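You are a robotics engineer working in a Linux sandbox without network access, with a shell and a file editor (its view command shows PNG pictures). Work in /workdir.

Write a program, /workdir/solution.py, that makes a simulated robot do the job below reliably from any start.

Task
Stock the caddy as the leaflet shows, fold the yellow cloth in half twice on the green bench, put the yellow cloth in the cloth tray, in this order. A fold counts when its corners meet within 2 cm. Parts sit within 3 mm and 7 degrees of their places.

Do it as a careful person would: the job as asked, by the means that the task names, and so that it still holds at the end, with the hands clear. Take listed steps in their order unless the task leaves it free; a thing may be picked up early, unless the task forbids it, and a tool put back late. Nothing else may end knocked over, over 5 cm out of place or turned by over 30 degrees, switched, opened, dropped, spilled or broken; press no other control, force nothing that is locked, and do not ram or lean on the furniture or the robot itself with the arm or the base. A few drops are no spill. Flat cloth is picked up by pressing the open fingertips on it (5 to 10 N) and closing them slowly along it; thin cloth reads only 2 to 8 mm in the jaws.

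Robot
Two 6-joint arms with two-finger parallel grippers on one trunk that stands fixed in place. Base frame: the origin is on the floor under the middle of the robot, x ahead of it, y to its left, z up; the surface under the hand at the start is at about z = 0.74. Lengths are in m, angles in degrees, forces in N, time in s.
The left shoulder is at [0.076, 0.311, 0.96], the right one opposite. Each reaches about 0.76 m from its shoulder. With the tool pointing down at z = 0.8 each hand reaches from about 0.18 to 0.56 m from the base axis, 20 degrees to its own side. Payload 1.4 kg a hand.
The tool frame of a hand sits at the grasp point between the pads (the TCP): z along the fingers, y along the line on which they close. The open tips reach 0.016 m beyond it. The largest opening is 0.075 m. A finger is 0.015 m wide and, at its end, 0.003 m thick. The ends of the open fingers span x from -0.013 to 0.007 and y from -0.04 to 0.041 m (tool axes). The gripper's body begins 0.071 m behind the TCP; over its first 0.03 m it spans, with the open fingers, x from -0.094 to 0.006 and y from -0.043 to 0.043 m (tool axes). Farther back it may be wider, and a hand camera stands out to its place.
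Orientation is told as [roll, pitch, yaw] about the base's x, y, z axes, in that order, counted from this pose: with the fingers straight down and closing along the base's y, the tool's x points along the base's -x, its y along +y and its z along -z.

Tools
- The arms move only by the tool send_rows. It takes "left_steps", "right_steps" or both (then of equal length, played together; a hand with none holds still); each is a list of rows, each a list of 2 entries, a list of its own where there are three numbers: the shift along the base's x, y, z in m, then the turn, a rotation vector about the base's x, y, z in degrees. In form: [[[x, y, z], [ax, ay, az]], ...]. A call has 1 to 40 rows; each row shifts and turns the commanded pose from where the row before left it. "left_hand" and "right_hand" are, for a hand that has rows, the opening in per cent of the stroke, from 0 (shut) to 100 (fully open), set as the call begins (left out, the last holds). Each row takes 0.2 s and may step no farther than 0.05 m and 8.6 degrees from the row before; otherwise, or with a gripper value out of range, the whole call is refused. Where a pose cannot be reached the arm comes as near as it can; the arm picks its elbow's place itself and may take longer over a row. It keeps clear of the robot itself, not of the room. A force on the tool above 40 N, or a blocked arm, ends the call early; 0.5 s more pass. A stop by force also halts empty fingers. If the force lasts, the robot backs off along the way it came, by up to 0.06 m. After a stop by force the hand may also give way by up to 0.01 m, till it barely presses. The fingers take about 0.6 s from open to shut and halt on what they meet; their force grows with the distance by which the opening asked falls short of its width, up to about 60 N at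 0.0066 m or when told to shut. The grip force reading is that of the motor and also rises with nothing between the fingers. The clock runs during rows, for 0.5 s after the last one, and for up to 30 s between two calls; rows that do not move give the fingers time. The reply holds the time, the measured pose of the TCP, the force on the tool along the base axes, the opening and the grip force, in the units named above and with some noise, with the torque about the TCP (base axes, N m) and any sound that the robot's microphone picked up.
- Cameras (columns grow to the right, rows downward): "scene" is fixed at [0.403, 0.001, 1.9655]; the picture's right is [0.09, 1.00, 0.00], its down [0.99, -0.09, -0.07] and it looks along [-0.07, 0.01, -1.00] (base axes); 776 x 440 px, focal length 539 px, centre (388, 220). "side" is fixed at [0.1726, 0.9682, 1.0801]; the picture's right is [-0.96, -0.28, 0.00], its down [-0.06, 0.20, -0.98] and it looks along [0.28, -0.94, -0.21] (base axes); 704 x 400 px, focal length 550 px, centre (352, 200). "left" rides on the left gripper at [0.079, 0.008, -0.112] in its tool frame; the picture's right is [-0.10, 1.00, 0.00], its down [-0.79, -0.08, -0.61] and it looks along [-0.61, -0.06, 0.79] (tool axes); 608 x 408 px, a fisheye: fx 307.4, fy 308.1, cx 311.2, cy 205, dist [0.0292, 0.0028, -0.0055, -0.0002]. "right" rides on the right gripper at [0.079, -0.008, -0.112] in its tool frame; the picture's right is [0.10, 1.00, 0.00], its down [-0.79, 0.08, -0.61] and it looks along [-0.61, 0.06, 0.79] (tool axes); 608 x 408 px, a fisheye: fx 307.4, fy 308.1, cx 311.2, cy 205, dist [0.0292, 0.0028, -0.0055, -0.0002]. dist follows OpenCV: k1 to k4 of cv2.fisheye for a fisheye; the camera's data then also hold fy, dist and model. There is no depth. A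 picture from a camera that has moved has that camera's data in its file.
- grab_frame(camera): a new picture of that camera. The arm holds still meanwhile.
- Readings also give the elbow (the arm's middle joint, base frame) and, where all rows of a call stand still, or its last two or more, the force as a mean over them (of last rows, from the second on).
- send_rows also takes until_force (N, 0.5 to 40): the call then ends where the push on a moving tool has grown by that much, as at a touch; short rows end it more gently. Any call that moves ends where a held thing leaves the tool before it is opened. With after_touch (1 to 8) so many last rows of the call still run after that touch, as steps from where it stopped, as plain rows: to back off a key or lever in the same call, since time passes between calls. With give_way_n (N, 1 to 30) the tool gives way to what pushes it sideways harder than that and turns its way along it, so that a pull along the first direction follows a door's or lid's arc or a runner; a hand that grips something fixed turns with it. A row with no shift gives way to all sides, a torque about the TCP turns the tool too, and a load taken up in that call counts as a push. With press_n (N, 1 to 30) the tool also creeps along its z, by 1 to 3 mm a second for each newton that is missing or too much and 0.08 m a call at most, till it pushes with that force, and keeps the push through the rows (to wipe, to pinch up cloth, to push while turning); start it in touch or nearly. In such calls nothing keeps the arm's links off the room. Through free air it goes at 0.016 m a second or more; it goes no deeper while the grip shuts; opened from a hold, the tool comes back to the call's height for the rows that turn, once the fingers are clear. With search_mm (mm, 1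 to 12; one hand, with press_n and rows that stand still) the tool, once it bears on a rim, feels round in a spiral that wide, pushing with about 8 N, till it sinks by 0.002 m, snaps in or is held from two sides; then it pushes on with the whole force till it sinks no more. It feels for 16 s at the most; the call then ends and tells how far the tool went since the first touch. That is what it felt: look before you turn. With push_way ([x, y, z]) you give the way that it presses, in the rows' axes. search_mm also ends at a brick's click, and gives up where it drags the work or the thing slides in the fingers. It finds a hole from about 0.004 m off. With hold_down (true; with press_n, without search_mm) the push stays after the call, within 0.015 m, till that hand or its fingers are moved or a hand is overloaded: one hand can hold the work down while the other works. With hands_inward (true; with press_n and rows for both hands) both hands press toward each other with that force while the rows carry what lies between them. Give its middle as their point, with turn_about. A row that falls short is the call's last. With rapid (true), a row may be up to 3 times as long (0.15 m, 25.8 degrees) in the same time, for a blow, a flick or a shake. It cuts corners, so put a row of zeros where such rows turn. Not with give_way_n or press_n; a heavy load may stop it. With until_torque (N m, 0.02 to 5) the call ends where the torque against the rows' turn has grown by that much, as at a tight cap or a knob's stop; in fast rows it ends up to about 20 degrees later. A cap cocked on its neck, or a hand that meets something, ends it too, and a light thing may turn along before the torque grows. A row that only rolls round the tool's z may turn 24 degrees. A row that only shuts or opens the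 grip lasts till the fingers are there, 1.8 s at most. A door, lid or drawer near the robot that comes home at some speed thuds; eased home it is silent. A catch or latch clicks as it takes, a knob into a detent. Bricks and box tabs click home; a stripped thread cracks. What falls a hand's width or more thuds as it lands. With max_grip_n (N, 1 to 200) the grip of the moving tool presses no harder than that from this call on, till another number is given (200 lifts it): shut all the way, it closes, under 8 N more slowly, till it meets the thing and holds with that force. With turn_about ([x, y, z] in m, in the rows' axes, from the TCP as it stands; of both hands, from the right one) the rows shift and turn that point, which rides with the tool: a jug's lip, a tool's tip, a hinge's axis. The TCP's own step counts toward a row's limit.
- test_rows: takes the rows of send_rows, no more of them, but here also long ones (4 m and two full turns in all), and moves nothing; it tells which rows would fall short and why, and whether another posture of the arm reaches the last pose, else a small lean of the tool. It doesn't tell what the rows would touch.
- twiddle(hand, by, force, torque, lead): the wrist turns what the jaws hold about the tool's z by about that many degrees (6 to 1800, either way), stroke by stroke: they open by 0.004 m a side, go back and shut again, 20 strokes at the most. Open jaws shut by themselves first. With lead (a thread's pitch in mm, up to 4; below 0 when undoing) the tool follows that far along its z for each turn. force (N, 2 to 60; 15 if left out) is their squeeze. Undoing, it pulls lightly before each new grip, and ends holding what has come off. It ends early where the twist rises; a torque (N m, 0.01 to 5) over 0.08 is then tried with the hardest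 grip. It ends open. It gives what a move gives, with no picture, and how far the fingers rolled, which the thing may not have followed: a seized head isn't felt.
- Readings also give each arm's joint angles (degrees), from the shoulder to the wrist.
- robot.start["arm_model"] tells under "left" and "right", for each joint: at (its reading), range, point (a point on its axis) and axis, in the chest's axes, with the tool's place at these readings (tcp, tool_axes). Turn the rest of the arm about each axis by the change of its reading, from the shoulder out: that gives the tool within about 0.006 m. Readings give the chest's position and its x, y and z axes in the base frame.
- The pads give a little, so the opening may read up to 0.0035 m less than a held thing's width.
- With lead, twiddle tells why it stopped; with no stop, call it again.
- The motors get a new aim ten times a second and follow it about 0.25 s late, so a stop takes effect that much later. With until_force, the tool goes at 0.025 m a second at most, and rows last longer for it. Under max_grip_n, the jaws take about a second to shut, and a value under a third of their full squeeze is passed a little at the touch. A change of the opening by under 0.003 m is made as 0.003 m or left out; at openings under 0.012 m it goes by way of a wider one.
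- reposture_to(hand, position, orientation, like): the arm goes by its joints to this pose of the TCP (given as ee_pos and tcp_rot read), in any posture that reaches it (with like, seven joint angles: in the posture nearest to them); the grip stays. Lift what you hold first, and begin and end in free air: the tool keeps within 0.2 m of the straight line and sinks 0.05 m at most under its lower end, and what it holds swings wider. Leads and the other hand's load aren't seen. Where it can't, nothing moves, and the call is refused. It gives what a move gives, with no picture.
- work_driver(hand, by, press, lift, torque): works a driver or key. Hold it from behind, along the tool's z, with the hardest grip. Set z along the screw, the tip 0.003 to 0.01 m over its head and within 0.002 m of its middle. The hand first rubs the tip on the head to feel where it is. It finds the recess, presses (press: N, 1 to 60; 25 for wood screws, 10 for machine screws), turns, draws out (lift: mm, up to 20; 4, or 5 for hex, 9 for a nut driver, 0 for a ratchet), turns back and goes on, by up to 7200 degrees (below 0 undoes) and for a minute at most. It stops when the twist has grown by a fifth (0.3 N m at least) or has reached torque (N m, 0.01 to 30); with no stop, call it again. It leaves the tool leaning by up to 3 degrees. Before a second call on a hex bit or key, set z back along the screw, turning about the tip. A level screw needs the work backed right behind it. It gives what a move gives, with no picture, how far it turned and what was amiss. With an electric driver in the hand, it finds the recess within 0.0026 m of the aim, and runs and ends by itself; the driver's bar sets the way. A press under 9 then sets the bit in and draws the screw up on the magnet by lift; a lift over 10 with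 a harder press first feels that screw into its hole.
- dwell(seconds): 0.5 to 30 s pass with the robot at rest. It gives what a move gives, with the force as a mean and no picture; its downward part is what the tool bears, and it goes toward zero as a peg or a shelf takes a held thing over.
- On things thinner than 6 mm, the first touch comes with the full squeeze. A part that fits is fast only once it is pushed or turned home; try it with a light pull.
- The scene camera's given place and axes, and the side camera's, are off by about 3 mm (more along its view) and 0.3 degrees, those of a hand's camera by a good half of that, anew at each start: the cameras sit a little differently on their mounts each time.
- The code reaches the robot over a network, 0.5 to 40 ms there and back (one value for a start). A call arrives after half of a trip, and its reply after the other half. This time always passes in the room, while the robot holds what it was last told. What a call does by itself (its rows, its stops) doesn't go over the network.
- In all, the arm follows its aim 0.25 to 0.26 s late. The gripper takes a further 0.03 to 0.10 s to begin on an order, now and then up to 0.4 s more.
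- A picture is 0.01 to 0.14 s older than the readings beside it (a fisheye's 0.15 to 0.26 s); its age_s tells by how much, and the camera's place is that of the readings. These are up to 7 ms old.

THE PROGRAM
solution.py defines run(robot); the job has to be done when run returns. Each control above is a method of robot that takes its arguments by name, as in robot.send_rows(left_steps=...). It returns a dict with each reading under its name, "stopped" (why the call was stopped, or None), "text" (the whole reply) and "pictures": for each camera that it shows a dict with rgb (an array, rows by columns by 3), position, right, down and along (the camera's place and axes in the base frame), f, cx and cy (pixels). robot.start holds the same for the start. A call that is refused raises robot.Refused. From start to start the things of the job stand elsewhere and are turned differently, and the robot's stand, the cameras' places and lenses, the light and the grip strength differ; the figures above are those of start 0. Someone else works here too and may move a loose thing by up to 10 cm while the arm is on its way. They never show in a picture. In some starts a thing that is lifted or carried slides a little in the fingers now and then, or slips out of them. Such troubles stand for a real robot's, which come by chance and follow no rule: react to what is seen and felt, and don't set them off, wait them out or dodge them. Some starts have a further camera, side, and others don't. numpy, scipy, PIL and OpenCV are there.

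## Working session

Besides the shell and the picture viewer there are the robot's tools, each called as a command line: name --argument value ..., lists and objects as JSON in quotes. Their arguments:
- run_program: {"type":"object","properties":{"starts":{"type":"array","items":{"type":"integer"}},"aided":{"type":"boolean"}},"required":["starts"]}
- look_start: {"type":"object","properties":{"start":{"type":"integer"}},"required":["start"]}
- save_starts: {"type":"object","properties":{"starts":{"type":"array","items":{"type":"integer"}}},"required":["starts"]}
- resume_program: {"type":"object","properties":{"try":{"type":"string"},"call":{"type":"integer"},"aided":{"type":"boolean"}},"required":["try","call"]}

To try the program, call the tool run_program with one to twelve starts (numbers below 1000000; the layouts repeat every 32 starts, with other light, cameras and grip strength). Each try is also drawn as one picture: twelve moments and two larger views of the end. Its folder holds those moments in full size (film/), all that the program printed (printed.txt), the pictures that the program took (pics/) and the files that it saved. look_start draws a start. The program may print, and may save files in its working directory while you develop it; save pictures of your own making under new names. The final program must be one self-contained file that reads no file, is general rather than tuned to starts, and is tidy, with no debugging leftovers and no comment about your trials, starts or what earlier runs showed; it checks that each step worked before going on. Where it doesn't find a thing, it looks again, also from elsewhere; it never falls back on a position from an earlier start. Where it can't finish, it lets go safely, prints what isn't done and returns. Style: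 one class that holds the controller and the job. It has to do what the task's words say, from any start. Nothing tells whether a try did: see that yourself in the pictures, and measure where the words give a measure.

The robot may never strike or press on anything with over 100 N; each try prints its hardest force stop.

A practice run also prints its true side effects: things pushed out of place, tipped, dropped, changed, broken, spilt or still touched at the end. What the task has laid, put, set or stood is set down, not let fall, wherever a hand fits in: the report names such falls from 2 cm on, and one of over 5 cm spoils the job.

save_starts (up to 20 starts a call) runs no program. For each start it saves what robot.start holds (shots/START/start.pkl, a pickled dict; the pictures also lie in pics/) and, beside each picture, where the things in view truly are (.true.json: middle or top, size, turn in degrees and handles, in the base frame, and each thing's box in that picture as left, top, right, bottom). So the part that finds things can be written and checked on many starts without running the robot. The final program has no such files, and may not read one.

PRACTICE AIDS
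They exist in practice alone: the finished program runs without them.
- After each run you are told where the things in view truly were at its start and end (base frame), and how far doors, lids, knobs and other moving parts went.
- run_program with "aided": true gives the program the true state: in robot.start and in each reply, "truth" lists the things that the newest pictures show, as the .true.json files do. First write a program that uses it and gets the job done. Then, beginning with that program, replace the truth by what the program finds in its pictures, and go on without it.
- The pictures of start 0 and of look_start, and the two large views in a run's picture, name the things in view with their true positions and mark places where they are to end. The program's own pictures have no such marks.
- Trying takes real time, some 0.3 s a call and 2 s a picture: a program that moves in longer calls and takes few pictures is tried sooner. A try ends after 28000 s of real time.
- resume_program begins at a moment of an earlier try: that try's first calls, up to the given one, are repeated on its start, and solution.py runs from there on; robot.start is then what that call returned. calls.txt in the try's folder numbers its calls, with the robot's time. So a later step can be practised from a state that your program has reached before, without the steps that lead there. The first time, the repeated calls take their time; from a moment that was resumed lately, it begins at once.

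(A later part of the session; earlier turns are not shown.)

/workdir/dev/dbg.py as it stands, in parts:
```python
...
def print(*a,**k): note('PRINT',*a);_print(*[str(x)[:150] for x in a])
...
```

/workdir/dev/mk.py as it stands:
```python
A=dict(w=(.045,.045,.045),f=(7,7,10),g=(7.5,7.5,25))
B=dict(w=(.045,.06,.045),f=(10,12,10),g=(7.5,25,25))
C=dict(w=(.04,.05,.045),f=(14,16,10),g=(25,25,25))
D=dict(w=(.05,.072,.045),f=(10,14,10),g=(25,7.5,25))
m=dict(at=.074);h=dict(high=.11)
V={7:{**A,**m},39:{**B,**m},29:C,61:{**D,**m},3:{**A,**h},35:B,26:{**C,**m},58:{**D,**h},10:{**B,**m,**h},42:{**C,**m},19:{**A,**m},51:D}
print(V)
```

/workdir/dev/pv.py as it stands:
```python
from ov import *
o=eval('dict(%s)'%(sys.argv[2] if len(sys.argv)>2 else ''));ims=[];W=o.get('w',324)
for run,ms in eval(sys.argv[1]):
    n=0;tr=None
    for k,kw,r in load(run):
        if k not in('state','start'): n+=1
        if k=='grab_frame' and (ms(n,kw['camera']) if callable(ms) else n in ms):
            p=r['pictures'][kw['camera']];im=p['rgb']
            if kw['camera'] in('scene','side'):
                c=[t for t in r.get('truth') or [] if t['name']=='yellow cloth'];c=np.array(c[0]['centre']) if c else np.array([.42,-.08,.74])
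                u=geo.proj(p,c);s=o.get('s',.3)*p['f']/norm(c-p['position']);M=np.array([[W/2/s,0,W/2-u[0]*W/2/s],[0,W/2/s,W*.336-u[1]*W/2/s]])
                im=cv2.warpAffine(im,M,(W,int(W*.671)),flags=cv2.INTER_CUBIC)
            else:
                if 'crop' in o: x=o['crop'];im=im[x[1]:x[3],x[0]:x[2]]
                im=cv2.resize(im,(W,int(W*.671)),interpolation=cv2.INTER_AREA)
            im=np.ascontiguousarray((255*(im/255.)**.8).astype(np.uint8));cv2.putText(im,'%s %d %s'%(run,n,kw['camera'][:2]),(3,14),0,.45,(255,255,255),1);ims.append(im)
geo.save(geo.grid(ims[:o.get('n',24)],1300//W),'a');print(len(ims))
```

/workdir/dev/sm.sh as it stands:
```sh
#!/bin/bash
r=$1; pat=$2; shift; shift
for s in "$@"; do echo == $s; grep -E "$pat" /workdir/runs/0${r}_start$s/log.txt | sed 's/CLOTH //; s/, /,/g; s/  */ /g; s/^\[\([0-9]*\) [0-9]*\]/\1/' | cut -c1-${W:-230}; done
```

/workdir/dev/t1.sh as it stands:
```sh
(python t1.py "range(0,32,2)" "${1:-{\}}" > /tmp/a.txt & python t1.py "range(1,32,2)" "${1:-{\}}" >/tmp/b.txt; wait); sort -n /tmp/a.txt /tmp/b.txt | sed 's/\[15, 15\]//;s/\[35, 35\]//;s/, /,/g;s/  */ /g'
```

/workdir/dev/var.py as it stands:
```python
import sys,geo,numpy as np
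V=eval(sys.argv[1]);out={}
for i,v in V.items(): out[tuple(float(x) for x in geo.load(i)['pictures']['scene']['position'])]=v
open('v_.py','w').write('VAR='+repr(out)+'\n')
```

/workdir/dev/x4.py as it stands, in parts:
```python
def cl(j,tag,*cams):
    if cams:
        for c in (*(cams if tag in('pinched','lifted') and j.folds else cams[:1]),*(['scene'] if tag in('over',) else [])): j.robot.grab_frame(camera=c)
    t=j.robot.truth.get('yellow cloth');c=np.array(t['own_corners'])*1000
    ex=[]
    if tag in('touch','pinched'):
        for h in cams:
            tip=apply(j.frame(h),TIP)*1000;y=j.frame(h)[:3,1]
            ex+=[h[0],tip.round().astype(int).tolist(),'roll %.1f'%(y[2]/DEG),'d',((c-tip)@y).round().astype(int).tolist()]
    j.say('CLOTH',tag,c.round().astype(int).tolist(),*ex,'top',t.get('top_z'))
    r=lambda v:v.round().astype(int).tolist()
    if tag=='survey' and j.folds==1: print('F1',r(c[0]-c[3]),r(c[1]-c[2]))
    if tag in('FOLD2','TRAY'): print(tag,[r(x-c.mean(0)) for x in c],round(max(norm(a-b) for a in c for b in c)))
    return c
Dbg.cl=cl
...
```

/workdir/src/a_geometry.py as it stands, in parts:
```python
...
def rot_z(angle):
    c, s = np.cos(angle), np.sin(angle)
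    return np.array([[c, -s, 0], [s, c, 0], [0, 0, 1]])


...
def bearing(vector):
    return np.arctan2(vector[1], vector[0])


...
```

```bash
cd /workdir/dev; ./t1.sh "dict(ways=((-1,),(-1,)),at=(.074,))" | cut -c1-170 | sed 's/gap \[[^]]*\]//g'
```

```text
0 e185 S 3.6 [400 -80] 0  P 3.3 -1 [460 -40] S 4.7 [400 -60] 10  P 3.4 -1 [456 -30] P3 10.6 (0.0,3,0,0.3,137,0,10) 4s
1 e235 P 3.8 -1 [481 13] S 4.4 [420 0] 10  P 3.3 -1 [483 -9] P3 7.2 (0.0,3,0,0.3,95,0,20) 1s
2 e235 S 5.9 [420 60] -10  P 5.3 -1 [446 35] S 4.5 [420 20] 10  P 3.3 -1 [486 -9] P3 9.7 (0.0,3,-12,0.1,108,0,10) 3s
3 e285 S 4.1 [440 60] 0  P 3.8 -1 [470 20] S 4.8 [480 0] 10  P 3.4 -1 [483 -20] P3 6.5 (0.0,3,0,0.2,88,0,20) 3s
4 e185 P 3.4 -1 [487 -14] S 4.9 [420 0] 10  P 3.2 -1 [483 -9] P3 6.5 (0.0,3,0,0.3,83,0,10) 1s
5 e285 S 4.0 [ 440 -100] 0  P 3.4 -1 [470 -60] S 4.9 [480 -60] 10  P 3.5 -1 [473 -21] P3 9.1 (0.0,3,0,0.3,81,0,40) 3s
6 e235 S 3.9 [420 -80] 0  P 3.3 -1 [480 -60] S 4.6 [400 -40] 10  P 3.3 -1 [459 -30] P3 9.9 (0.0,3,0,0.3,126,0,10) 5s
7 e235 P 3.5 -1 [491 -14] S 4.6 [420 0] 10  P 3.3 -1 [483 -9] P3 8.4 (0.0,3,0,0.2,111,0,10) 2s
8 e185 P 3.8 -1 [485 -93] S 4.6 [400 -60] 0  P 3.1 -1 [490 -40] P3 9.2 (0.0,3,-12,0.3,96,0,10) 1s
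9 e235 P 3.6 -1 [490 1] S 4.6 [440 20] 10  P 3.3 -1 [476 -14] P3 7.7 (0.0,3,0,0.2,108,0,10) 2s
10 e335 S 5.1 [480 -60] 0  P 4.5 -1 [510 -40] S 10.4 [480 -20] 0  P 4.4 -1 [510 -40] P3 7.1 (0.0,3,0,0.3,83,0,20) 3s
11 e185 S 4.8 [400 -40] -10  P 3.5 -1 [459 -50] S 4.5 [400 -20] 10  P 3.4 -1 [463 -29] P3 6.8 (0.0,3,0,0.3,93,0,10) 5s
12 e235 S 3.6 [440 -20] 0  P 3.2 -1 [470 -40] S 4.5 [420 0] 10  P 3.2 -1 [483 -9] P3 7.8 (0.0,3,0,0.3,106,0,10) 5s
13 e185 P 4.3 -1 [ 471 -102] S 4.6 [400 -60] 10  P 3.3 -1 [485 -25] P3 9.4 (0.0,3,0,0.3,116,0,10) 2s
14 e235 P 3.2 -1 [464 -54] S 4.6 [400 -40] 10  P 3.4 -1 [459 -30] P3 7.2 (0.0,3,0,0.3,93,0,10) 2s
15 e235 S 3.6 [440 -60] 0  P 3.2 -1 [470 -40] S 4.5 [400 -40] 10  P 3.2 -1 [489 -24] P3 9.5 (0.0,3,-12,0.3,84,0,30) 5s
16 e235 P 5.3 -1 [490 -99] S 5.1 [400 -80] 10  P 3.6 -1 [452 -30] P3 13.2 (0.0,3,12,0.3,127,0,30) 1s
17 e235 S 4.3 [ 400 -100] 0  P 3.8 -1 [490 -80] S 5.4 [400 -80] 10  P 3.9 -1 [452 -30] P3 7.0 (0.0,3,0,0.3,95,0,10) 3s
18 e235 P 3.9 -1 [512 -4] S 4.6 [420 0] 10  P 3.3 -1 [483 -9] P3 7.7 (0.0,3,0,0.2,102,0,10) 1s
19 e335 S 5.0 [480 20] 0  P 4.5 -1 [510 -20] S 10.5 [480 -20] 0  P 4.4 -1 [510 -40] P3 7.7 (0.0,3,0,0.2,105,0,20) 2s
20 e285 P 3.3 -1 [474 -37] S 4.9 [480 0] 10  P 3.4 -1 [483 -20] P3 8.6 (0.0,3,-12,0.2,84,0,10) 1s
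21 e335 P 4.0 -1 [517 -20] S 9.9 [480 -20] 0  P 4.4 -1 [510 -40] P3 9.0 (0.0,3,0,0.2,113,0,30) 1s
22 e235 S 3.6 [440 -80] 0  P 3.3 -1 [470 -40] S 4.6 [400 -60] 10  P 3.4 -1 [456 -30] P3 9.2 (0.0,3,0,0.3,120,0,10) 5s
23 e285 P 3.8 -1 [471 -64] S 5.0 [480 -40] 10  P 3.5 -1 [477 -20] P3 8.9 (0.0,3,0,0.3,113,0,10) 1s
24 e285 S 4.0 [480 0] 10  P 3.6 -1 [480 0] S 5.0 [460 -20] 10  P 3.4 -1 [490 -15] P3 7.0 (0.0,3,0,0.2,93,0,10) 4s
25 e185 P 4.7 -1 [482 20] S 4.4 [400 0] 10  P 3.2 -1 [496 -24] P3 11.3 (0.0,3,-12,0.1,127,0,10) 1s
26 e235 P 4.0 -1 [485 -54] S 5.5 [420 -60] 10  P 4.0 -1 [483 -69] P3 7.3 (0.0,3,0,0.3,97,0,10) 1s
27 e185 P 8.3 -1 [ 470 -149] S 8.1 [ 400 -140] 0  P 5.7 -1 [ 400 -100] P3 8.3 (0.0,3,0,0.1,99,0,10) 2s
28 e235 S 4.8 [ 440 -120] 0  P 4.6 -1 [ 500 -100] S 5.9 [ 440 -100] 10  P 4.5 -1 [433 -61] P3 10.8 (0.0,3,0,0.2,136,0,10) 3s
29 e235 P 3.3 -1 [479 -14] S 4.7 [420 0] 10  P 3.2 -1 [483 -9] P3 6.8 (0.0,3,0,0.3,79,0,20) 1s
30 e235 P 3.4 -1 [483 -29] S 4.7 [420 -20] 10  P 3.3 -1 [479 -10] P3 8.8 (0.0,3,0,0.3,111,0,20) 2s
31 e185 P 4.6 -1 [476 69] S 4.9 [420 40] 10  P 3.4 -1 [486 11] P3 13.1 (0.0,2,0,0.2,163,0,20) 1s
```

```bash
cd /workdir/dev; python - <<'E'
s=open('x4.py').read()
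s=s.replace('''    if tag=='survey' and j.folds==1: print('F1',r(c[0]-c[3]),r(c[1]-c[2]))
    if tag in('FOLD2','TRAY'): print(tag,[r(x-c.mean(0)) for x in c],round(max(norm(a-b) for a in c for b in c)))
''','''    ctr=np.array(t['centre'])*1000
    if tag=='survey' and j.folds==1:
        R=rot_z(bearing(ctr-c.mean(0)));print('F1',r((c[0]-c[3])@R),r((c[1]-c[2])@R))
    if j.folds==2 or tag=='FOLD2':
        R=rot_z(bearing(ctr-c.mean(0))+np.pi/4)
        (print if tag in('FOLD2','TRAY') else note)('  S',tag,[r((x-c.mean(0))@R) for x in c],round(max(norm(a-b) for a in c for b in c)),'top',t.get('top_z'))
''')
open('x4.py','w').write(s)
open('mk.py','w').write('''base=dict(ways=((-1,),(-1,)))
A={};B=dict(drag=(.02,.03));C=dict(roll=(25,25));D=dict(roll=(25,35),drag=(.02,.03))
m=dict(at=(.074,));s=dict(w=(.045,.055,.032),deep=.008)
V={7:{**A,**m},39:{**B,**m},29:C,61:{**D,**m},3:{**A,**s},35:B,26:{**C,**m},58:{**D,**s},10:{**B,**m,**s},42:{**C,**m,**s},19:A,51:D}
print({k:{**base,**v} for k,v in V.items()})
''')
E
python var.py "$(python mk.py)"; cd ../src; ./build.sh dbg.py x4.py v_.py; cd ../dev; python t1.py "[7,29,10]" "dict(ways=((-1,),(-1,)),roll=(25,35),drag=(.02,.03))"
```

```text
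7 e235 S 6.6 [420  0] 0 gap [ 79 262] P 6.1 -1 [420 -20] [30, 22] there is no room to fold the cloth 2s
29 e235 S 6.4 [420 -80] 0 gap [ 96 257] P 6.1 -1 [420 -40] [30, 22] there is no room to fold the cloth 1s
10 e335 there is no room to fold the cloth 1s
```

run_program --starts '[7,39,29,61,3,35,26,58,10,42,19,51]' --aided true

```text
start 7: the program ran to its end; ended at 196 s after 101 calls; force stops 0; side effects: none; picture: runs/029_start7/film.png
truly, at the start (base frame, m): caddy middle [0.574, 0.314, 0.757], turned 98.0 degrees; blue tissue pack middle [0.458, 0.481, 0.775], turned 38.0 degrees; red air blower middle [0.371, 0.548, 0.797], turned 51.0 degrees; dropper bottle middle [0.38, 0.383, 0.787], turned 57.0 degrees; purple inspection torch middle [0.302, 0.396, 0.775], turned -173.0 degrees; swab tube middle [0.286, 0.45, 0.779], turned 27.0 degrees; finger cot jar middle [0.385, 0.454, 0.77], turned -137.0 degrees; yellow cloth middle [0.488, 0.025, 0.742], its own corners [[0.329, 0.161, 0.741], [0.353, -0.134, 0.741], [0.646, -0.095, 0.741], [0.625, 0.171, 0.741]], 95% lying open; green bench top [0.63, 0.05, 0.74], turned 90.0 degrees; cloth tray top [0.421, -0.315, 0.744], turned 101.0 degrees; cloth tray middle [0.421, -0.315, 0.751], turned -79.0 degrees
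truly, at the end (base frame, m): caddy middle [0.574, 0.314, 0.757], turned 98.0 degrees; blue tissue pack middle [0.458, 0.481, 0.775], turned 38.0 degrees; red air blower middle [0.371, 0.548, 0.797], turned 51.0 degrees; dropper bottle middle [0.38, 0.383, 0.787], turned 57.0 degrees; purple inspection torch middle [0.302, 0.396, 0.775], turned -173.0 degrees; swab tube middle [0.286, 0.45, 0.779], turned 27.0 degrees; finger cot jar middle [0.385, 0.454, 0.77], turned -137.0 degrees; yellow cloth middle [0.424, -0.342, 0.749], its own corners [[0.489, -0.268, 0.745], [0.476, -0.267, 0.75], [0.457, -0.246, 0.746], [0.465, -0.247, 0.745]], 27% lying open; green bench top [0.63, 0.05, 0.74], turned 90.0 degrees; cloth tray top [0.421, -0.315, 0.744], turned 101.0 degrees; cloth tray middle [0.421, -0.315, 0.751], turned -79.0 degrees
F1 [-7, -1, 2] [-9, -2, 1]
F1 [-5, 1, 2] [-8, 0, 2]
  S FOLD2 [[23, 15, -1], [0, 4, 1], [-14, -12, 0], [-9, -6, -1]] 46 top 0.774
  S TRAY [[15, 14, -2], [11, 1, 4], [-15, -11, 0], [-11, -4, -2]] 39 top 0.779

start 39: the program ran to its end; ended at 197 s after 101 calls; force stops 0; side effects: none; picture: runs/029_start39/film.png
truly, at the start (base frame, m): caddy middle [0.574, 0.314, 0.757], turned 98.0 degrees; blue tissue pack middle [0.458, 0.481, 0.775], turned 38.0 degrees; red air blower middle [0.371, 0.548, 0.797], turned 51.0 degrees; dropper bottle middle [0.38, 0.383, 0.787], turned 57.0 degrees; purple inspection torch middle [0.302, 0.396, 0.775], turned -173.0 degrees; swab tube middle [0.286, 0.45, 0.779], turned 27.0 degrees; finger cot jar middle [0.385, 0.454, 0.77], turned -137.0 degrees; yellow cloth middle [0.488, 0.025, 0.742], its own corners [[0.329, 0.161, 0.741], [0.353, -0.134, 0.741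], [0.646, -0.095, 0.741], [0.625, 0.171, 0.741]], 95% lying open; green bench top [0.63, 0.05, 0.74], turned 90.0 degrees; cloth tray top [0.421, -0.315, 0.744], turned 101.0 degrees; cloth tray middle [0.421, -0.315, 0.751], turned -79.0 degrees
truly, at the end (base frame, m): caddy middle [0.574, 0.314, 0.757], turned 98.0 degrees; blue tissue pack middle [0.458, 0.481, 0.775], turned 38.0 degrees; red air blower middle [0.371, 0.548, 0.797], turned 51.0 degrees; dropper bottle middle [0.38, 0.383, 0.787], turned 57.0 degrees; purple inspection torch middle [0.302, 0.396, 0.775], turned -173.0 degrees; swab tube middle [0.286, 0.45, 0.779], turned 27.0 degrees; finger cot jar middle [0.385, 0.454, 0.77], turned -137.0 degrees; yellow cloth middle [0.407, -0.34, 0.75], its own corners [[0.505, -0.293, 0.752], [0.489, -0.299, 0.747], [0.419, -0.235, 0.746], [0.441, -0.235, 0.745]], 30% lying open; green bench top [0.63, 0.05, 0.74], turned 90.0 degrees; cloth tray top [0.421, -0.315, 0.744], turned 101.0 degrees; cloth tray middle [0.421, -0.315, 0.751], turned -79.0 degrees
F1 [-6, 2, 0] [-9, 2, 0]
F1 [-3, 5, 1] [-8, 4, 0]
  S FOLD2 [[34, 37, 0], [23, 29, 0], [-40, -35, 0], [-17, -30, 0]] 104 top 0.768
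  S TRAY [[33, 37, 4], [37, 21, 0], [-36, -40, -2], [-33, -18, -2]] 104 top 0.775

start 29: the program ran to its end; ended at 291 s after 130 calls; force stops 0; side effects: none; picture: runs/029_start29/film.png
truly, at the start (base frame, m): caddy middle [0.534, 0.373, 0.757], turned -53.0 degrees; blue tissue pack middle [0.345, 0.459, 0.775], turned 62.0 degrees; red air blower middle [0.509, 0.14, 0.797], turned 52.0 degrees; dropper bottle middle [0.343, 0.284, 0.787], turned 119.0 degrees; purple inspection torch middle [0.33, 0.197, 0.775], turned -144.0 degrees; swab tube middle [0.423, 0.214, 0.779], turned 150.0 degrees; finger cot jar middle [0.249, 0.204, 0.77], turned 116.0 degrees; yellow cloth middle [0.425, -0.063, 0.742], its own corners [[0.256, 0.06, 0.741], [0.303, -0.232, 0.741], [0.592, -0.171, 0.741], [0.551, 0.093, 0.741]], 95% lying open; green bench top [0.63, -0.05, 0.74], turned 90.0 degrees; cloth tray top [0.536, -0.376, 0.744], turned 111.0 degrees; red grating case middle [0.4, 0.91, 0.749], turned -98.0 degrees
truly, at the end (base frame, m): caddy middle [0.534, 0.373, 0.757], turned -53.0 degrees; blue tissue pack middle [0.345, 0.459, 0.775], turned 62.0 degrees; red air blower middle [0.509, 0.141, 0.797], turned 51.0 degrees; dropper bottle middle [0.343, 0.284, 0.787], turned 119.0 degrees; purple inspection torch middle [0.33, 0.197, 0.775], turned -144.0 degrees; swab tube middle [0.423, 0.214, 0.779], turned 150.0 degrees; finger cot jar middle [0.249, 0.204, 0.77], turned 116.0 degrees; yellow cloth middle [0.534, -0.391, 0.748], its own corners [[0.589, -0.304, 0.745], [0.577, -0.304, 0.747], [0.574, -0.303, 0.746], [0.548, -0.287, 0.746]], 28% lying open; green bench top [0.63, -0.05, 0.74], turned 90.0 degrees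; cloth tray top [0.536, -0.376, 0.744], turned 111.0 degrees; cloth tray middle [0.536, -0.376, 0.751], turned -69.0 degrees
F1 [-10, -3, 2] [-3, -4, 1]
F1 [-9, -3, 2] [-3, -2, 2]
F1 [-8, -2, 2] [-3, -2, 2]
F1 [-8, -2, 2] [-3, -2, 2]
  S FOLD2 [[9, 4, 0], [9, 11, 0], [5, 7, 0], [-22, -21, 0]] 44 top 0.761
  S TRAY [[11, 14, -1], [6, 3, 1], [4, 1, 0], [-21, -17, 0]] 44 top 0.764

start 61: the program ran to its end; ended at 104 s after 49 calls; force stops 0; side effects: none; picture: runs/029_start61/film.png
truly, at the start (base frame, m): caddy middle [0.534, 0.373, 0.757], turned -53.0 degrees; blue tissue pack middle [0.345, 0.459, 0.775], turned 62.0 degrees; red air blower middle [0.509, 0.14, 0.797], turned 52.0 degrees; dropper bottle middle [0.343, 0.284, 0.787], turned 119.0 degrees; purple inspection torch middle [0.33, 0.197, 0.775], turned -144.0 degrees; swab tube middle [0.423, 0.214, 0.779], turned 150.0 degrees; finger cot jar middle [0.249, 0.204, 0.77], turned 116.0 degrees; yellow cloth middle [0.425, -0.063, 0.742], its own corners [[0.256, 0.06, 0.741], [0.303, -0.232, 0.741], [0.592, -0.171, 0.741], [0.551, 0.093, 0.741]], 95% lying open; green bench top [0.63, -0.05, 0.74], turned 90.0 degrees; cloth tray top [0.536, -0.376, 0.744], turned 111.0 degrees; cloth tray middle [0.536, -0.376, 0.751], turned -69.0 degrees
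truly, at the end (base frame, m): caddy middle [0.534, 0.373, 0.757], turned -53.0 degrees; blue tissue pack middle [0.345, 0.459, 0.775], turned 62.0 degrees; red air blower middle [0.509, 0.14, 0.797], turned 52.0 degrees; dropper bottle middle [0.343, 0.284, 0.787], turned 119.0 degrees; purple inspection torch middle [0.33, 0.197, 0.775], turned -144.0 degrees; swab tube middle [0.423, 0.214, 0.779], turned 150.0 degrees; finger cot jar middle [0.249, 0.204, 0.77], turned 116.0 degrees; yellow cloth middle [0.363, -0.061, 0.742], its own corners [[0.289, 0.087, 0.742], [0.293, -0.212, 0.741], [0.298, -0.21, 0.741], [0.294, 0.087, 0.741]], 50% lying open; green bench top [0.63, -0.05, 0.74], turned 90.0 degrees; cloth tray top [0.536, -0.376, 0.744], turned 111.0 degrees; cloth tray middle [0.536, -0.376, 0.751], turned -69.0 degrees
F1 [-5, 0, 1] [-5, -2, 0]
EXC RuntimeError('there is no room to fold the cloth')

start 3: the program ran to its end; ended at 221 s after 108 calls; force stops 0; side effects: none; picture: runs/029_start3/film.png
truly, at the start (base frame, m): caddy middle [0.551, 0.327, 0.757], turned 92.0 degrees; blue tissue pack middle [0.369, 0.578, 0.775], turned -3.0 degrees; red air blower middle [0.496, 0.544, 0.797], turned -48.0 degrees; dropper bottle middle [0.377, 0.332, 0.787], turned 12.0 degrees; purple inspection torch middle [0.445, 0.308, 0.775], turned 104.0 degrees; swab tube middle [0.417, 0.39, 0.779], turned 87.0 degrees; finger cot jar middle [0.325, 0.434, 0.77], turned 38.0 degrees; yellow cloth middle [0.471, 0.031, 0.742], its own corners [[0.326, 0.181, 0.741], [0.321, -0.115, 0.741], [0.617, -0.104, 0.741], [0.622, 0.163, 0.741]], 95% lying open; green bench top [0.68, 0.05, 0.74], turned 90.0 degrees; cloth tray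 top [0.537, -0.242, 0.744], turned 102.0 degrees; cloth tray middle [0.537, -0.242, 0.751], turned -78.0 degrees
truly, at the end (base frame, m): caddy middle [0.551, 0.327, 0.757], turned 92.0 degrees; blue tissue pack middle [0.369, 0.578, 0.775], turned -3.0 degrees; red air blower middle [0.496, 0.544, 0.797], turned -48.0 degrees; dropper bottle middle [0.377, 0.332, 0.787], turned 12.0 degrees; purple inspection torch middle [0.445, 0.308, 0.775], turned 104.0 degrees; swab tube middle [0.417, 0.39, 0.779], turned 87.0 degrees; finger cot jar middle [0.325, 0.434, 0.77], turned 38.0 degrees; yellow cloth middle [0.526, -0.256, 0.751], its own corners [[0.575, -0.161, 0.745], [0.595, -0.184, 0.746], [0.524, -0.166, 0.751], [0.594, -0.186, 0.745]], 27% lying open; green bench top [0.68, 0.05, 0.74], turned 90.0 degrees; cloth tray top [0.537, -0.242, 0.744], turned 102.0 degrees
F1 [17, 33, 0] [-59, 30, 0]
F1 [14, 33, -1] [-59, 37, 0]
  S FOLD2 [[4, 2, 0], [11, 22, 0], [-23, -42, 0], [8, 18, 1]] 73 top 0.769
  S TRAY [[-12, 6, -2], [16, 20, -1], [-21, -44, 4], [17, 18, -2]] 73 top 0.772

start 35: the program ran to its end; ended at 223 s after 109 calls; force stops 0; side effects: none; picture: runs/029_start35/film.png
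truly, at the start (base frame, m): caddy middle [0.551, 0.327, 0.757], turned 92.0 degrees; blue tissue pack middle [0.369, 0.579, 0.775], turned -3.0 degrees; red air blower middle [0.496, 0.544, 0.797], turned -48.0 degrees; dropper bottle middle [0.377, 0.333, 0.787], turned 12.0 degrees; purple inspection torch middle [0.444, 0.308, 0.775], turned 104.0 degrees; swab tube middle [0.417, 0.39, 0.779], turned 87.0 degrees; finger cot jar middle [0.325, 0.434, 0.77], turned 38.0 degrees; yellow cloth middle [0.471, 0.031, 0.742], its own corners [[0.326, 0.182, 0.741], [0.321, -0.114, 0.741], [0.617, -0.104, 0.741], [0.622, 0.163, 0.741]], 95% lying open; green bench top [0.68, 0.05, 0.74], turned 90.0 degrees; cloth tray top [0.537, -0.241, 0.744], turned 102.0 degrees; cloth tray middle [0.537, -0.241, 0.751], turned -78.0 degrees
truly, at the end (base frame, m): caddy middle [0.551, 0.327, 0.757], turned 92.0 degrees; blue tissue pack middle [0.369, 0.579, 0.775], turned -3.0 degrees; red air blower middle [0.496, 0.544, 0.797], turned -48.0 degrees; dropper bottle middle [0.377, 0.333, 0.787], turned 12.0 degrees; purple inspection torch middle [0.444, 0.308, 0.775], turned 104.0 degrees; swab tube middle [0.417, 0.39, 0.779], turned 87.0 degrees; finger cot jar middle [0.325, 0.434, 0.77], turned 38.0 degrees; yellow cloth middle [0.545, -0.26, 0.749], its own corners [[0.622, -0.206, 0.745], [0.611, -0.174, 0.745], [0.581, -0.154, 0.745], [0.594, -0.188, 0.745]], 30% lying open; green bench top [0.68, 0.05, 0.74], turned 90.0 degrees; cloth tray top [0.537, -0.241, 0.744], turned 102.0 degrees
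F1 [12, 22, 0] [-45, 21, 0]
F1 [12, 23, 0] [-48, 20, 0]
  S FOLD2 [[26, 7, 0], [-2, 18, 0], [-30, -14, 0], [6, -11, 0]] 60 top 0.777
  S TRAY [[28, 16, 0], [-5, 10, 0], [-30, -16, 0], [6, -9, 0]] 66 top 0.77

start 26: the program ran to its end; ended at 251 s after 117 calls; force stops 0; side effects: none; picture: runs/029_start26/film.png
truly, at the start (base frame, m): caddy middle [0.504, 0.213, 0.757], turned -114.0 degrees; blue tissue pack middle [0.373, 0.302, 0.775], turned 168.0 degrees; red air blower middle [0.433, 0.499, 0.797], turned -83.0 degrees; dropper bottle middle [0.304, 0.25, 0.787], turned 143.0 degrees; purple inspection torch middle [0.32, 0.43, 0.775], turned -65.0 degrees; swab tube middle [0.527, 0.37, 0.779], turned -106.0 degrees; finger cot jar middle [0.291, 0.146, 0.77], turned -176.0 degrees; yellow cloth middle [0.488, -0.074, 0.742], its own corners [[0.318, 0.048, 0.741], [0.367, -0.244, 0.741], [0.655, -0.181, 0.741], [0.613, 0.083, 0.741]], 95% lying open; green bench top [0.63, -0.05, 0.74], turned 90.0 degrees; cloth tray top [0.424, -0.403, 0.744], turned 93.0 degrees; caddy leaflet middle [0.73, 0.203, 0.873], turned -88.0 degrees
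truly, at the end (base frame, m): caddy middle [0.504, 0.213, 0.757], turned -114.0 degrees; blue tissue pack middle [0.373, 0.302, 0.775], turned 168.0 degrees; red air blower middle [0.433, 0.499, 0.797], turned -83.0 degrees; dropper bottle middle [0.304, 0.25, 0.787], turned 143.0 degrees; purple inspection torch middle [0.32, 0.43, 0.775], turned -65.0 degrees; swab tube middle [0.527, 0.37, 0.779], turned -106.0 degrees; finger cot jar middle [0.291, 0.146, 0.77], turned -176.0 degrees; yellow cloth middle [0.411, -0.408, 0.748], its own corners [[0.485, -0.335, 0.745], [0.452, -0.34, 0.75], [0.448, -0.316, 0.746], [0.473, -0.316, 0.745]], 28% lying open; green bench top [0.63, -0.05, 0.74], turned 90.0 degrees; cloth tray top [0.424, -0.403, 0.744], turned 93.0 degrees; cloth tray middle [0.424, -0.403, 0.751], turned -87.0 degrees
F1 [-4, 1, 2] [-8, -1, 2]
F1 [-1, 2, 2] [-8, 1, 0]
F1 [-1, 2, 2] [-8, 1, 1]
  S FOLD2 [[13, 10, -1], [4, 1, 3], [-10, -13, 0], [-7, 1, -1]] 33 top 0.769
  S TRAY [[12, 18, -2], [10, -15, 4], [-14, -14, 0], [-9, 10, -2]] 42 top 0.764

start 58: the program ran to its end; ended at 106 s after 51 calls; force stops 0; side effects: none; picture: runs/029_start58/film.png
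truly, at the start (base frame, m): caddy middle [0.504, 0.213, 0.757], turned -114.0 degrees; blue tissue pack middle [0.373, 0.302, 0.775], turned 168.0 degrees; red air blower middle [0.433, 0.5, 0.797], turned -83.0 degrees; dropper bottle middle [0.304, 0.25, 0.787], turned 143.0 degrees; purple inspection torch middle [0.319, 0.43, 0.775], turned -65.0 degrees; swab tube middle [0.527, 0.371, 0.779], turned -106.0 degrees; finger cot jar middle [0.291, 0.146, 0.77], turned -176.0 degrees; yellow cloth middle [0.488, -0.074, 0.742], its own corners [[0.318, 0.048, 0.741], [0.367, -0.244, 0.741], [0.655, -0.18, 0.741], [0.612, 0.083, 0.741]], 95% lying open; green bench top [0.63, -0.05, 0.74], turned 90.0 degrees; cloth tray top [0.424, -0.403, 0.744], turned 93.0 degrees; caddy leaflet middle [0.73, 0.203, 0.873], turned -88.0 degrees
truly, at the end (base frame, m): caddy middle [0.504, 0.213, 0.757], turned -114.0 degrees; blue tissue pack middle [0.373, 0.302, 0.775], turned 168.0 degrees; red air blower middle [0.433, 0.5, 0.797], turned -83.0 degrees; dropper bottle middle [0.304, 0.25, 0.787], turned 143.0 degrees; purple inspection torch middle [0.319, 0.43, 0.775], turned -65.0 degrees; swab tube middle [0.527, 0.371, 0.779], turned -106.0 degrees; finger cot jar middle [0.291, 0.146, 0.77], turned -176.0 degrees; yellow cloth middle [0.366, -0.041, 0.742], its own corners [[0.31, 0.115, 0.743], [0.289, -0.184, 0.742], [0.293, -0.188, 0.741], [0.298, 0.107, 0.742]], 52% lying open; green bench top [0.63, -0.05, 0.74], turned 90.0 degrees; cloth tray top [0.424, -0.403, 0.744], turned 93.0 degrees; cloth tray middle [0.424, -0.403, 0.751], turned -87.0 degrees
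F1 [12, 9, 1] [-4, 4, 1]
EXC RuntimeError('there is no room to fold the cloth')

start 10: the program ran to its end; ended at 237 s after 110 calls; force stops 0; side effects: none; picture: runs/029_start10/film.png
truly, at the start (base frame, m): caddy middle [0.67, 0.238, 0.757], turned 75.0 degrees; blue tissue pack middle [0.498, 0.405, 0.775], turned -140.0 degrees; red air blower middle [0.507, 0.227, 0.797], turned 137.0 degrees; dropper bottle middle [0.409, 0.38, 0.787], turned 135.0 degrees; purple inspection torch middle [0.526, 0.155, 0.775], turned -29.0 degrees; swab tube middle [0.462, 0.164, 0.779], turned -123.0 degrees; finger cot jar middle [0.405, 0.234, 0.77], turned 8.0 degrees; yellow cloth middle [0.601, -0.083, 0.742], its own corners [[0.459, 0.07, 0.741], [0.449, -0.226, 0.741], [0.744, -0.221, 0.741], [0.754, 0.046, 0.741]], 94% lying open; green bench top [0.73, -0.05, 0.74], turned 90.0 degrees; cloth tray top [0.573, -0.418, 0.744], turned 97.0 degrees
truly, at the end (base frame, m): caddy middle [0.67, 0.238, 0.757], turned 75.0 degrees; blue tissue pack middle [0.498, 0.405, 0.775], turned -140.0 degrees; red air blower middle [0.507, 0.227, 0.797], turned 137.0 degrees; dropper bottle middle [0.409, 0.38, 0.787], turned 135.0 degrees; purple inspection torch middle [0.526, 0.155, 0.775], turned -29.0 degrees; swab tube middle [0.607, 0.125, 0.752], turned 61.0 degrees; finger cot jar middle [0.405, 0.234, 0.77], turned 8.0 degrees; yellow cloth middle [0.576, -0.445, 0.75], its own corners [[0.669, -0.402, 0.745], [0.663, -0.395, 0.745], [0.575, -0.333, 0.746], [0.604, -0.339, 0.745]], 31% lying open; green bench top [0.73, -0.05, 0.74], turned 90.0 degrees; cloth tray top [0.573, -0.424, 0.744], turned 98.0 degrees; cloth tray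 middle [0.573, -0.424, 0.751], turned -82.0 degrees
F1 [-2, 3, 2] [-8, 1, 1]
F1 [0, 4, 2] [-9, 5, 0]
  S FOLD2 [[42, 33, 0], [37, 30, 0], [-45, -45, 1], [-33, -17, 0]] 117 top 0.769
  S TRAY [[42, 34, 0], [34, 29, 0], [-44, -45, 1], [-32, -18, 0]] 117 top 0.772

start 42: the program ran to its end; ended at 38 s after 16 calls; force stops 0; side effects: none; picture: runs/029_start42/film.png
truly, at the start (base frame, m): caddy middle [0.67, 0.238, 0.757], turned 75.0 degrees; blue tissue pack middle [0.497, 0.405, 0.775], turned -139.0 degrees; red air blower middle [0.507, 0.227, 0.797], turned 137.0 degrees; dropper bottle middle [0.408, 0.38, 0.787], turned 135.0 degrees; purple inspection torch middle [0.526, 0.155, 0.775], turned -29.0 degrees; swab tube middle [0.462, 0.164, 0.779], turned -123.0 degrees; finger cot jar middle [0.405, 0.234, 0.77], turned 8.0 degrees; yellow cloth middle [0.601, -0.083, 0.742], its own corners [[0.459, 0.07, 0.741], [0.449, -0.225, 0.741], [0.744, -0.22, 0.741], [0.754, 0.046, 0.741]], 94% lying open; green bench top [0.73, -0.05, 0.74], turned 90.0 degrees; cloth tray top [0.573, -0.418, 0.744], turned 97.0 degrees
truly, at the end (base frame, m): caddy middle [0.67, 0.238, 0.757], turned 75.0 degrees; blue tissue pack middle [0.497, 0.405, 0.775], turned -139.0 degrees; red air blower middle [0.507, 0.227, 0.797], turned 137.0 degrees; dropper bottle middle [0.408, 0.38, 0.787], turned 135.0 degrees; purple inspection torch middle [0.526, 0.155, 0.775], turned -29.0 degrees; swab tube middle [0.462, 0.164, 0.779], turned -123.0 degrees; finger cot jar middle [0.405, 0.234, 0.77], turned 8.0 degrees; yellow cloth middle [0.601, -0.083, 0.742], its own corners [[0.459, 0.07, 0.741], [0.449, -0.225, 0.741], [0.744, -0.22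, 0.741], [0.754, 0.046, 0.741]], 94% lying open; green bench top [0.73, -0.05, 0.74], turned 90.0 degrees; cloth tray top [0.573, -0.418, 0.744], turned 97.0 degrees; cloth tray middle [0.573, -0.418, 0.751], turned -83.0 degrees
EXC RuntimeError('there is no room to fold the cloth')

start 19: the program ran to its end; ended at 232 s after 110 calls; force stops 0; side effects: none; picture: runs/029_start19/film.png
truly, at the start (base frame, m): caddy middle [0.698, 0.357, 0.757], turned -88.0 degrees; blue tissue pack middle [0.523, 0.41, 0.775], turned -113.0 degrees; red air blower middle [0.421, 0.367, 0.797], turned 42.0 degrees; dropper bottle middle [0.451, 0.275, 0.787], turned -1.0 degrees; purple inspection torch middle [0.411, 0.49, 0.775], turned 164.0 degrees; swab tube middle [0.499, 0.317, 0.779], turned 59.0 degrees; finger cot jar middle [0.585, 0.281, 0.77], turned 53.0 degrees; yellow cloth middle [0.593, 0.027, 0.742], its own corners [[0.424, 0.15, 0.741], [0.471, -0.142, 0.741], [0.76, -0.081, 0.741], [0.718, 0.183, 0.741]], 95% lying open; green bench top [0.73, 0.05, 0.74], turned 90.0 degrees; cloth tray top [0.532, -0.316, 0.744], turned 75.0 degrees
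truly, at the end (base frame, m): caddy middle [0.698, 0.357, 0.757], turned -88.0 degrees; blue tissue pack middle [0.523, 0.41, 0.775], turned -113.0 degrees; red air blower middle [0.421, 0.367, 0.797], turned 42.0 degrees; dropper bottle middle [0.451, 0.275, 0.787], turned -1.0 degrees; purple inspection torch middle [0.411, 0.49, 0.775], turned 164.0 degrees; swab tube middle [0.499, 0.317, 0.779], turned 59.0 degrees; finger cot jar middle [0.585, 0.281, 0.77], turned 53.0 degrees; yellow cloth middle [0.542, -0.337, 0.748], its own corners [[0.521, -0.237, 0.745], [0.519, -0.247, 0.749], [0.514, -0.247, 0.748], [0.487, -0.24, 0.745]], 29% lying open; green bench top [0.73, 0.05, 0.74], turned 90.0 degrees; cloth tray top [0.532, -0.316, 0.744], turned 75.0 degrees; cloth tray middle [0.532, -0.316, 0.751], turned -105.0 degrees
F1 [-6, 0, 2] [-8, -3, 1]
F1 [-4, 1, 2] [-8, 0, 2]
  S FOLD2 [[7, 4, -2], [7, 5, 2], [6, 0, 1], [-21, -9, -2]] 31 top 0.768
  S TRAY [[7, 10, -2], [10, 0, 2], [5, -2, 1], [-22, -8, -2]] 34 top 0.767

start 51: the program ran to its end; ended at 41 s after 16 calls; force stops 0; side effects: none; picture: runs/029_start51/film.png
truly, at the start (base frame, m): caddy middle [0.698, 0.357, 0.757], turned -88.0 degrees; blue tissue pack middle [0.523, 0.41, 0.775], turned -113.0 degrees; red air blower middle [0.421, 0.367, 0.797], turned 42.0 degrees; dropper bottle middle [0.451, 0.275, 0.787], turned -1.0 degrees; purple inspection torch middle [0.411, 0.49, 0.775], turned 164.0 degrees; swab tube middle [0.499, 0.317, 0.779], turned 59.0 degrees; finger cot jar middle [0.585, 0.281, 0.77], turned 53.0 degrees; yellow cloth middle [0.593, 0.027, 0.742], its own corners [[0.424, 0.15, 0.741], [0.471, -0.142, 0.741], [0.76, -0.081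, 0.741], [0.718, 0.183, 0.741]], 95% lying open; green bench top [0.73, 0.05, 0.74], turned 90.0 degrees; cloth tray top [0.532, -0.316, 0.744], turned 75.0 degrees; cloth tray middle [0.532, -0.316, 0.751], turned -105.0 degrees
truly, at the end (base frame, m): caddy middle [0.698, 0.357, 0.757], turned -88.0 degrees; blue tissue pack middle [0.523, 0.41, 0.775], turned -113.0 degrees; red air blower middle [0.421, 0.367, 0.797], turned 42.0 degrees; dropper bottle middle [0.451, 0.275, 0.787], turned -1.0 degrees; purple inspection torch middle [0.411, 0.49, 0.775], turned 164.0 degrees; swab tube middle [0.499, 0.317, 0.779], turned 59.0 degrees; finger cot jar middle [0.585, 0.281, 0.77], turned 53.0 degrees; yellow cloth middle [0.593, 0.027, 0.742], its own corners [[0.424, 0.15, 0.741], [0.471, -0.142, 0.741], [0.76, -0.081, 0.741], [0.718, 0.183, 0.741]], 95% lying open; green bench top [0.73, 0.05, 0.74], turned 90.0 degrees; cloth tray top [0.532, -0.316, 0.744], turned 75.0 degrees; cloth tray middle [0.532, -0.316, 0.751], turned -105.0 degrees
EXC RuntimeError('there is no room to fold the cloth')
```

```bash
cd /workdir/dev; W=250 ./sm.sh 29 "CLOTH (touch|pinched|lifted|laid)|PINCH|PLAN|SLIDE" 7 39 29 26 10 19 | grep -v "PLAN3" | awk '/^==/{n=0} /PLAN/{n++} /^==/ || n==2' | awk '/^==/{k=0} {k++} k<=7'; W=250 ./sm.sh 29 "CLOTH (surv|touch|pinched|lifted|laid)|PINCH|PLAN|SLIDE" 3 35 | awk '/^==/{k=0} {k++} k<=10'
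```

```text
== 7
50 PLAN 3.5 -1 [483.3 -5.5] [35,35]
62 touch [[543,108,743],[260,36,742],[262,27,741],[543,103,741]] l [402,57,741] roll -0.1 d [149,-143,-143,148] r [433,-56,742] roll 0.2 d [-145,147,147,-144] top 0.755
64 PINCH left soft 10.8 firm 4.6 [ 0.6 0.1 12.2] right soft 10.8 firm 4.6 [-2.5 -1.7 16.5]
66 pinched [[503,108,741],[286,46,741],[278,32,741],[530,94,741]] l [403,56,741] roll 0.1 d [110,-116,-127,133] r [426,-57,740] roll 1.3 d [-114,112,123,-136] top 0.763
71 lifted [[313,39,785],[283,11,784],[299,-1,766],[300,17,766]] top 0.922
74 laid [[369,50,741],[351,33,743],[341,13,742],[343,21,741]] top 0.772
== 39
50 PLAN 3.4 -1 [489.4 -7.9] [35,35]
62 touch [[552,102,742],[269,46,741],[267,36,741],[548,99,741]] l [414,55,743] roll 0.4 d [145,-144,-148,140] r [436,-57,743] roll 0.0 d [-145,143,147,-141] top 0.756
64 PINCH left soft 11.7 firm 9.9 [-2.1 0.8 14.7] right soft 3.4 firm 2.9 [-1.2 -1. 16.4]
66 pinched [[536,97,742],[291,37,741],[286,29,741],[535,94,741]] l [414,53,743] roll 0.3 d [128,-124,-131,126] r [436,-56,742] roll 0.1 d [-129,123,129,-128] top 0.766
71 lifted [[291,0,766],[281,-5,779],[279,-65,741],[285,-40,741]] top 0.92
74 laid [[365,46,741],[358,33,741],[329,-53,741],[347,-37,741]] top 0.772
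== 29
78 PLAN 48.3 -1 [448.8 -78. ] [35,35]
91 touch [[571,-1,743],[278,-6,743],[280,-9,741],[574,-10,741]] l [417,-20,742] roll 0.4 d [155,-138,-137,157] r [419,-139,741] roll 0.4 d [-156,137,135,-158] top 0.754
93 PINCH left soft 5.0 firm 4.0 [-0.1 0.4 14.9] right soft 3.6 firm 3.0 [ 0.2 -0.3 15.1]
95 pinched [[547,2,742],[298,-6,743],[299,-7,741],[558,-10,741]] l [412,-22,741] roll -0.7 d [136,-113,-112,147] r [418,-139,741] roll 0.5 d [-132,117,116,-142] top 0.763
100 lifted [[292,-9,773],[257,-8,787],[277,-9,777],[285,-38,748]] top 0.92
103 laid [[341,0,741],[343,8,742],[337,3,742],[309,-24,741]] top 0.769
== 26
65 PLAN 4.4 -1 [436.8 -40.4] [35,35]
78 touch [[553,-12,743],[257,-7,742],[256,-15,741],[551,-13,741]] l [409,-21,743] roll 0.4 d [144,-152,-153,142] r [407,-137,744] roll -0.1 d [-144,152,153,-142] top 0.754
80 PINCH left soft 4.3 firm 3.6 [-1.7 2.4 16.1] right soft 3.3 firm 2.6 [-2.2 -1.9 18.5]
82 pinched [[537,-17,743],[290,-5,742],[276,-17,741],[536,-18,741]] l [410,-23,744] roll 0.6 d [127,-120,-134,126] r [406,-135,743] roll 0.2 d [-130,118,131,-129] top 0.763
87 lifted [[281,23,774],[251,22,787],[263,7,769],[273,29,770]] top 0.924
90 laid [[325,34,741],[317,24,745],[304,9,742],[305,24,741]] top 0.767
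== 10
58 PLAN 5.8 -1 [509.9 -65.5] [35,35]
71 touch [[624,1,743],[334,-21,741],[330,-29,741],[620,1,741]] l [482,-29,743] roll 0.3 d [144,-147,-151,140] r [488,-145,741] roll 0.1 d [-147,144,148,-143] top 0.755
73 PINCH left soft 11.9 firm 9.5 [-1.9 2.2 14.3] right soft 3.8 firm 3.2 [-0.3 0.3 13.9]
75 pinched [[607,-11,743],[355,-26,741],[347,-35,741],[604,-11,741]] l [481,-30,742] roll -0.0 d [128,-125,-134,125] r [487,-146,741] roll 0.2 d [-129,123,132,-126] top 0.766
80 lifted [[304,-18,763],[282,-32,780],[284,-114,733],[309,-86,729]] top 0.919
83 laid [[390,1,741],[388,-4,741],[337,-104,743],[338,-74,741]] top 0.768
== 19
58 PLAN 3.4 -1 [485.4 -21.4] [35,35]
71 touch [[638,66,743],[343,46,743],[344,38,741],[638,61,741]] l [482,39,739] roll 0.3 d [158,-138,-137,158] r [490,-81,743] roll -0.1 d [-157,139,139,-156] top 0.754
73 PINCH left soft 10.7 firm 4.1 [-0.7 0.3 14.5] right soft 10.2 firm 3.6 [ 1. 0.1 16. ]
75 pinched [[618,59,743],[366,47,743],[367,40,741],[626,52,741]] l [479,38,739] roll -0.2 d [140,-113,-112,147] r [489,-79,743] roll 0.4 d [-137,115,115,-145] top 0.763
80 lifted [[321,29,766],[308,32,778],[309,26,775],[314,21,746]] top 0.921
83 laid [[376,47,741],[376,48,745],[375,43,744],[349,32,741]] top 0.771
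== 3
16 survey [[326,181,741],[321,-115,741],[617,-104,741],[622,163,741]] top 0.765
16 SLIDE 4.0 [460. 40.] 10
23 survey [[284,162,741],[330,-125,741],[618,-84,741],[576,211,741]] top 0.746
23 PLAN 4.1 -1 [460. 20.6] [15,15]
36 touch [[284,162,741],[330,-125,741],[618,-84,741],[576,211,741]] l [435,174,743] roll -0.3 d [-151,-147,144,145] r [473,-93,744] roll -0.1 d [151,146,-145,-145] top 0.746
38 PINCH left soft 2.5 firm 2.1 [ 1. 1.1 13.9] right soft 2.3 firm 2.1 [-1.3 -0.2 13.5]
39 pinched [[323,176,741],[353,-122,741],[599,-93,741],[562,204,741]] l [435,173,743] roll -0.0 d [-111,-125,123,130] r [477,-91,743] roll -1.0 d [113,127,-120,-127] top 0.758
43 lifted [[254,147,784],[311,-143,761],[317,-165,802],[262,125,765]] top 0.912
46 laid [[327,159,741],[353,-138,741],[415,-154,741],[318,123,741]] top 0.761
== 35
16 survey [[326,182,741],[321,-114,741],[617,-104,741],[622,163,741]] top 0.765
16 SLIDE 4.3 [440. 60.] 0
23 survey [[299,198,741],[299,-96,741],[592,-95,741],[593,201,741]] top 0.745
23 PLAN 4.3 -1 [477.5 37.8] [15,15]
36 touch [[299,198,741],[299,-96,741],[592,-95,741],[593,201,741]] l [446,192,740] roll -0.1 d [-147,-145,148,147] r [446,-76,746] roll -0.2 d [149,147,-146,-145] top 0.746
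38 PINCH left soft 2.6 firm 2.3 [ 1. 0.8 11.5] right soft 2.6 firm 2.3 [ 0. 0.2 15.2]
39 pinched [[334,205,741],[324,-94,741],[569,-101,741],[577,198,741]] l [446,192,740] roll -0.1 d [-112,-121,124,131] r [449,-75,745] roll -1.0 d [116,125,-120,-127] top 0.758
43 lifted [[276,194,786],[262,-101,764],[295,-122,784],[280,176,769]] top 0.916
46 laid [[360,187,742],[350,-113,741],[399,-131,741],[349,164,741]] top 0.765
```

```bash
cd /workdir/dev; python pv.py "[('29:7',[50,62,65,66,70,71,74,78]),('29:39',[50,62,65,66,70,71,74,78]),('29:3',[23,36,39,43])]" "w=324,s=.22"
```

```text
20
```

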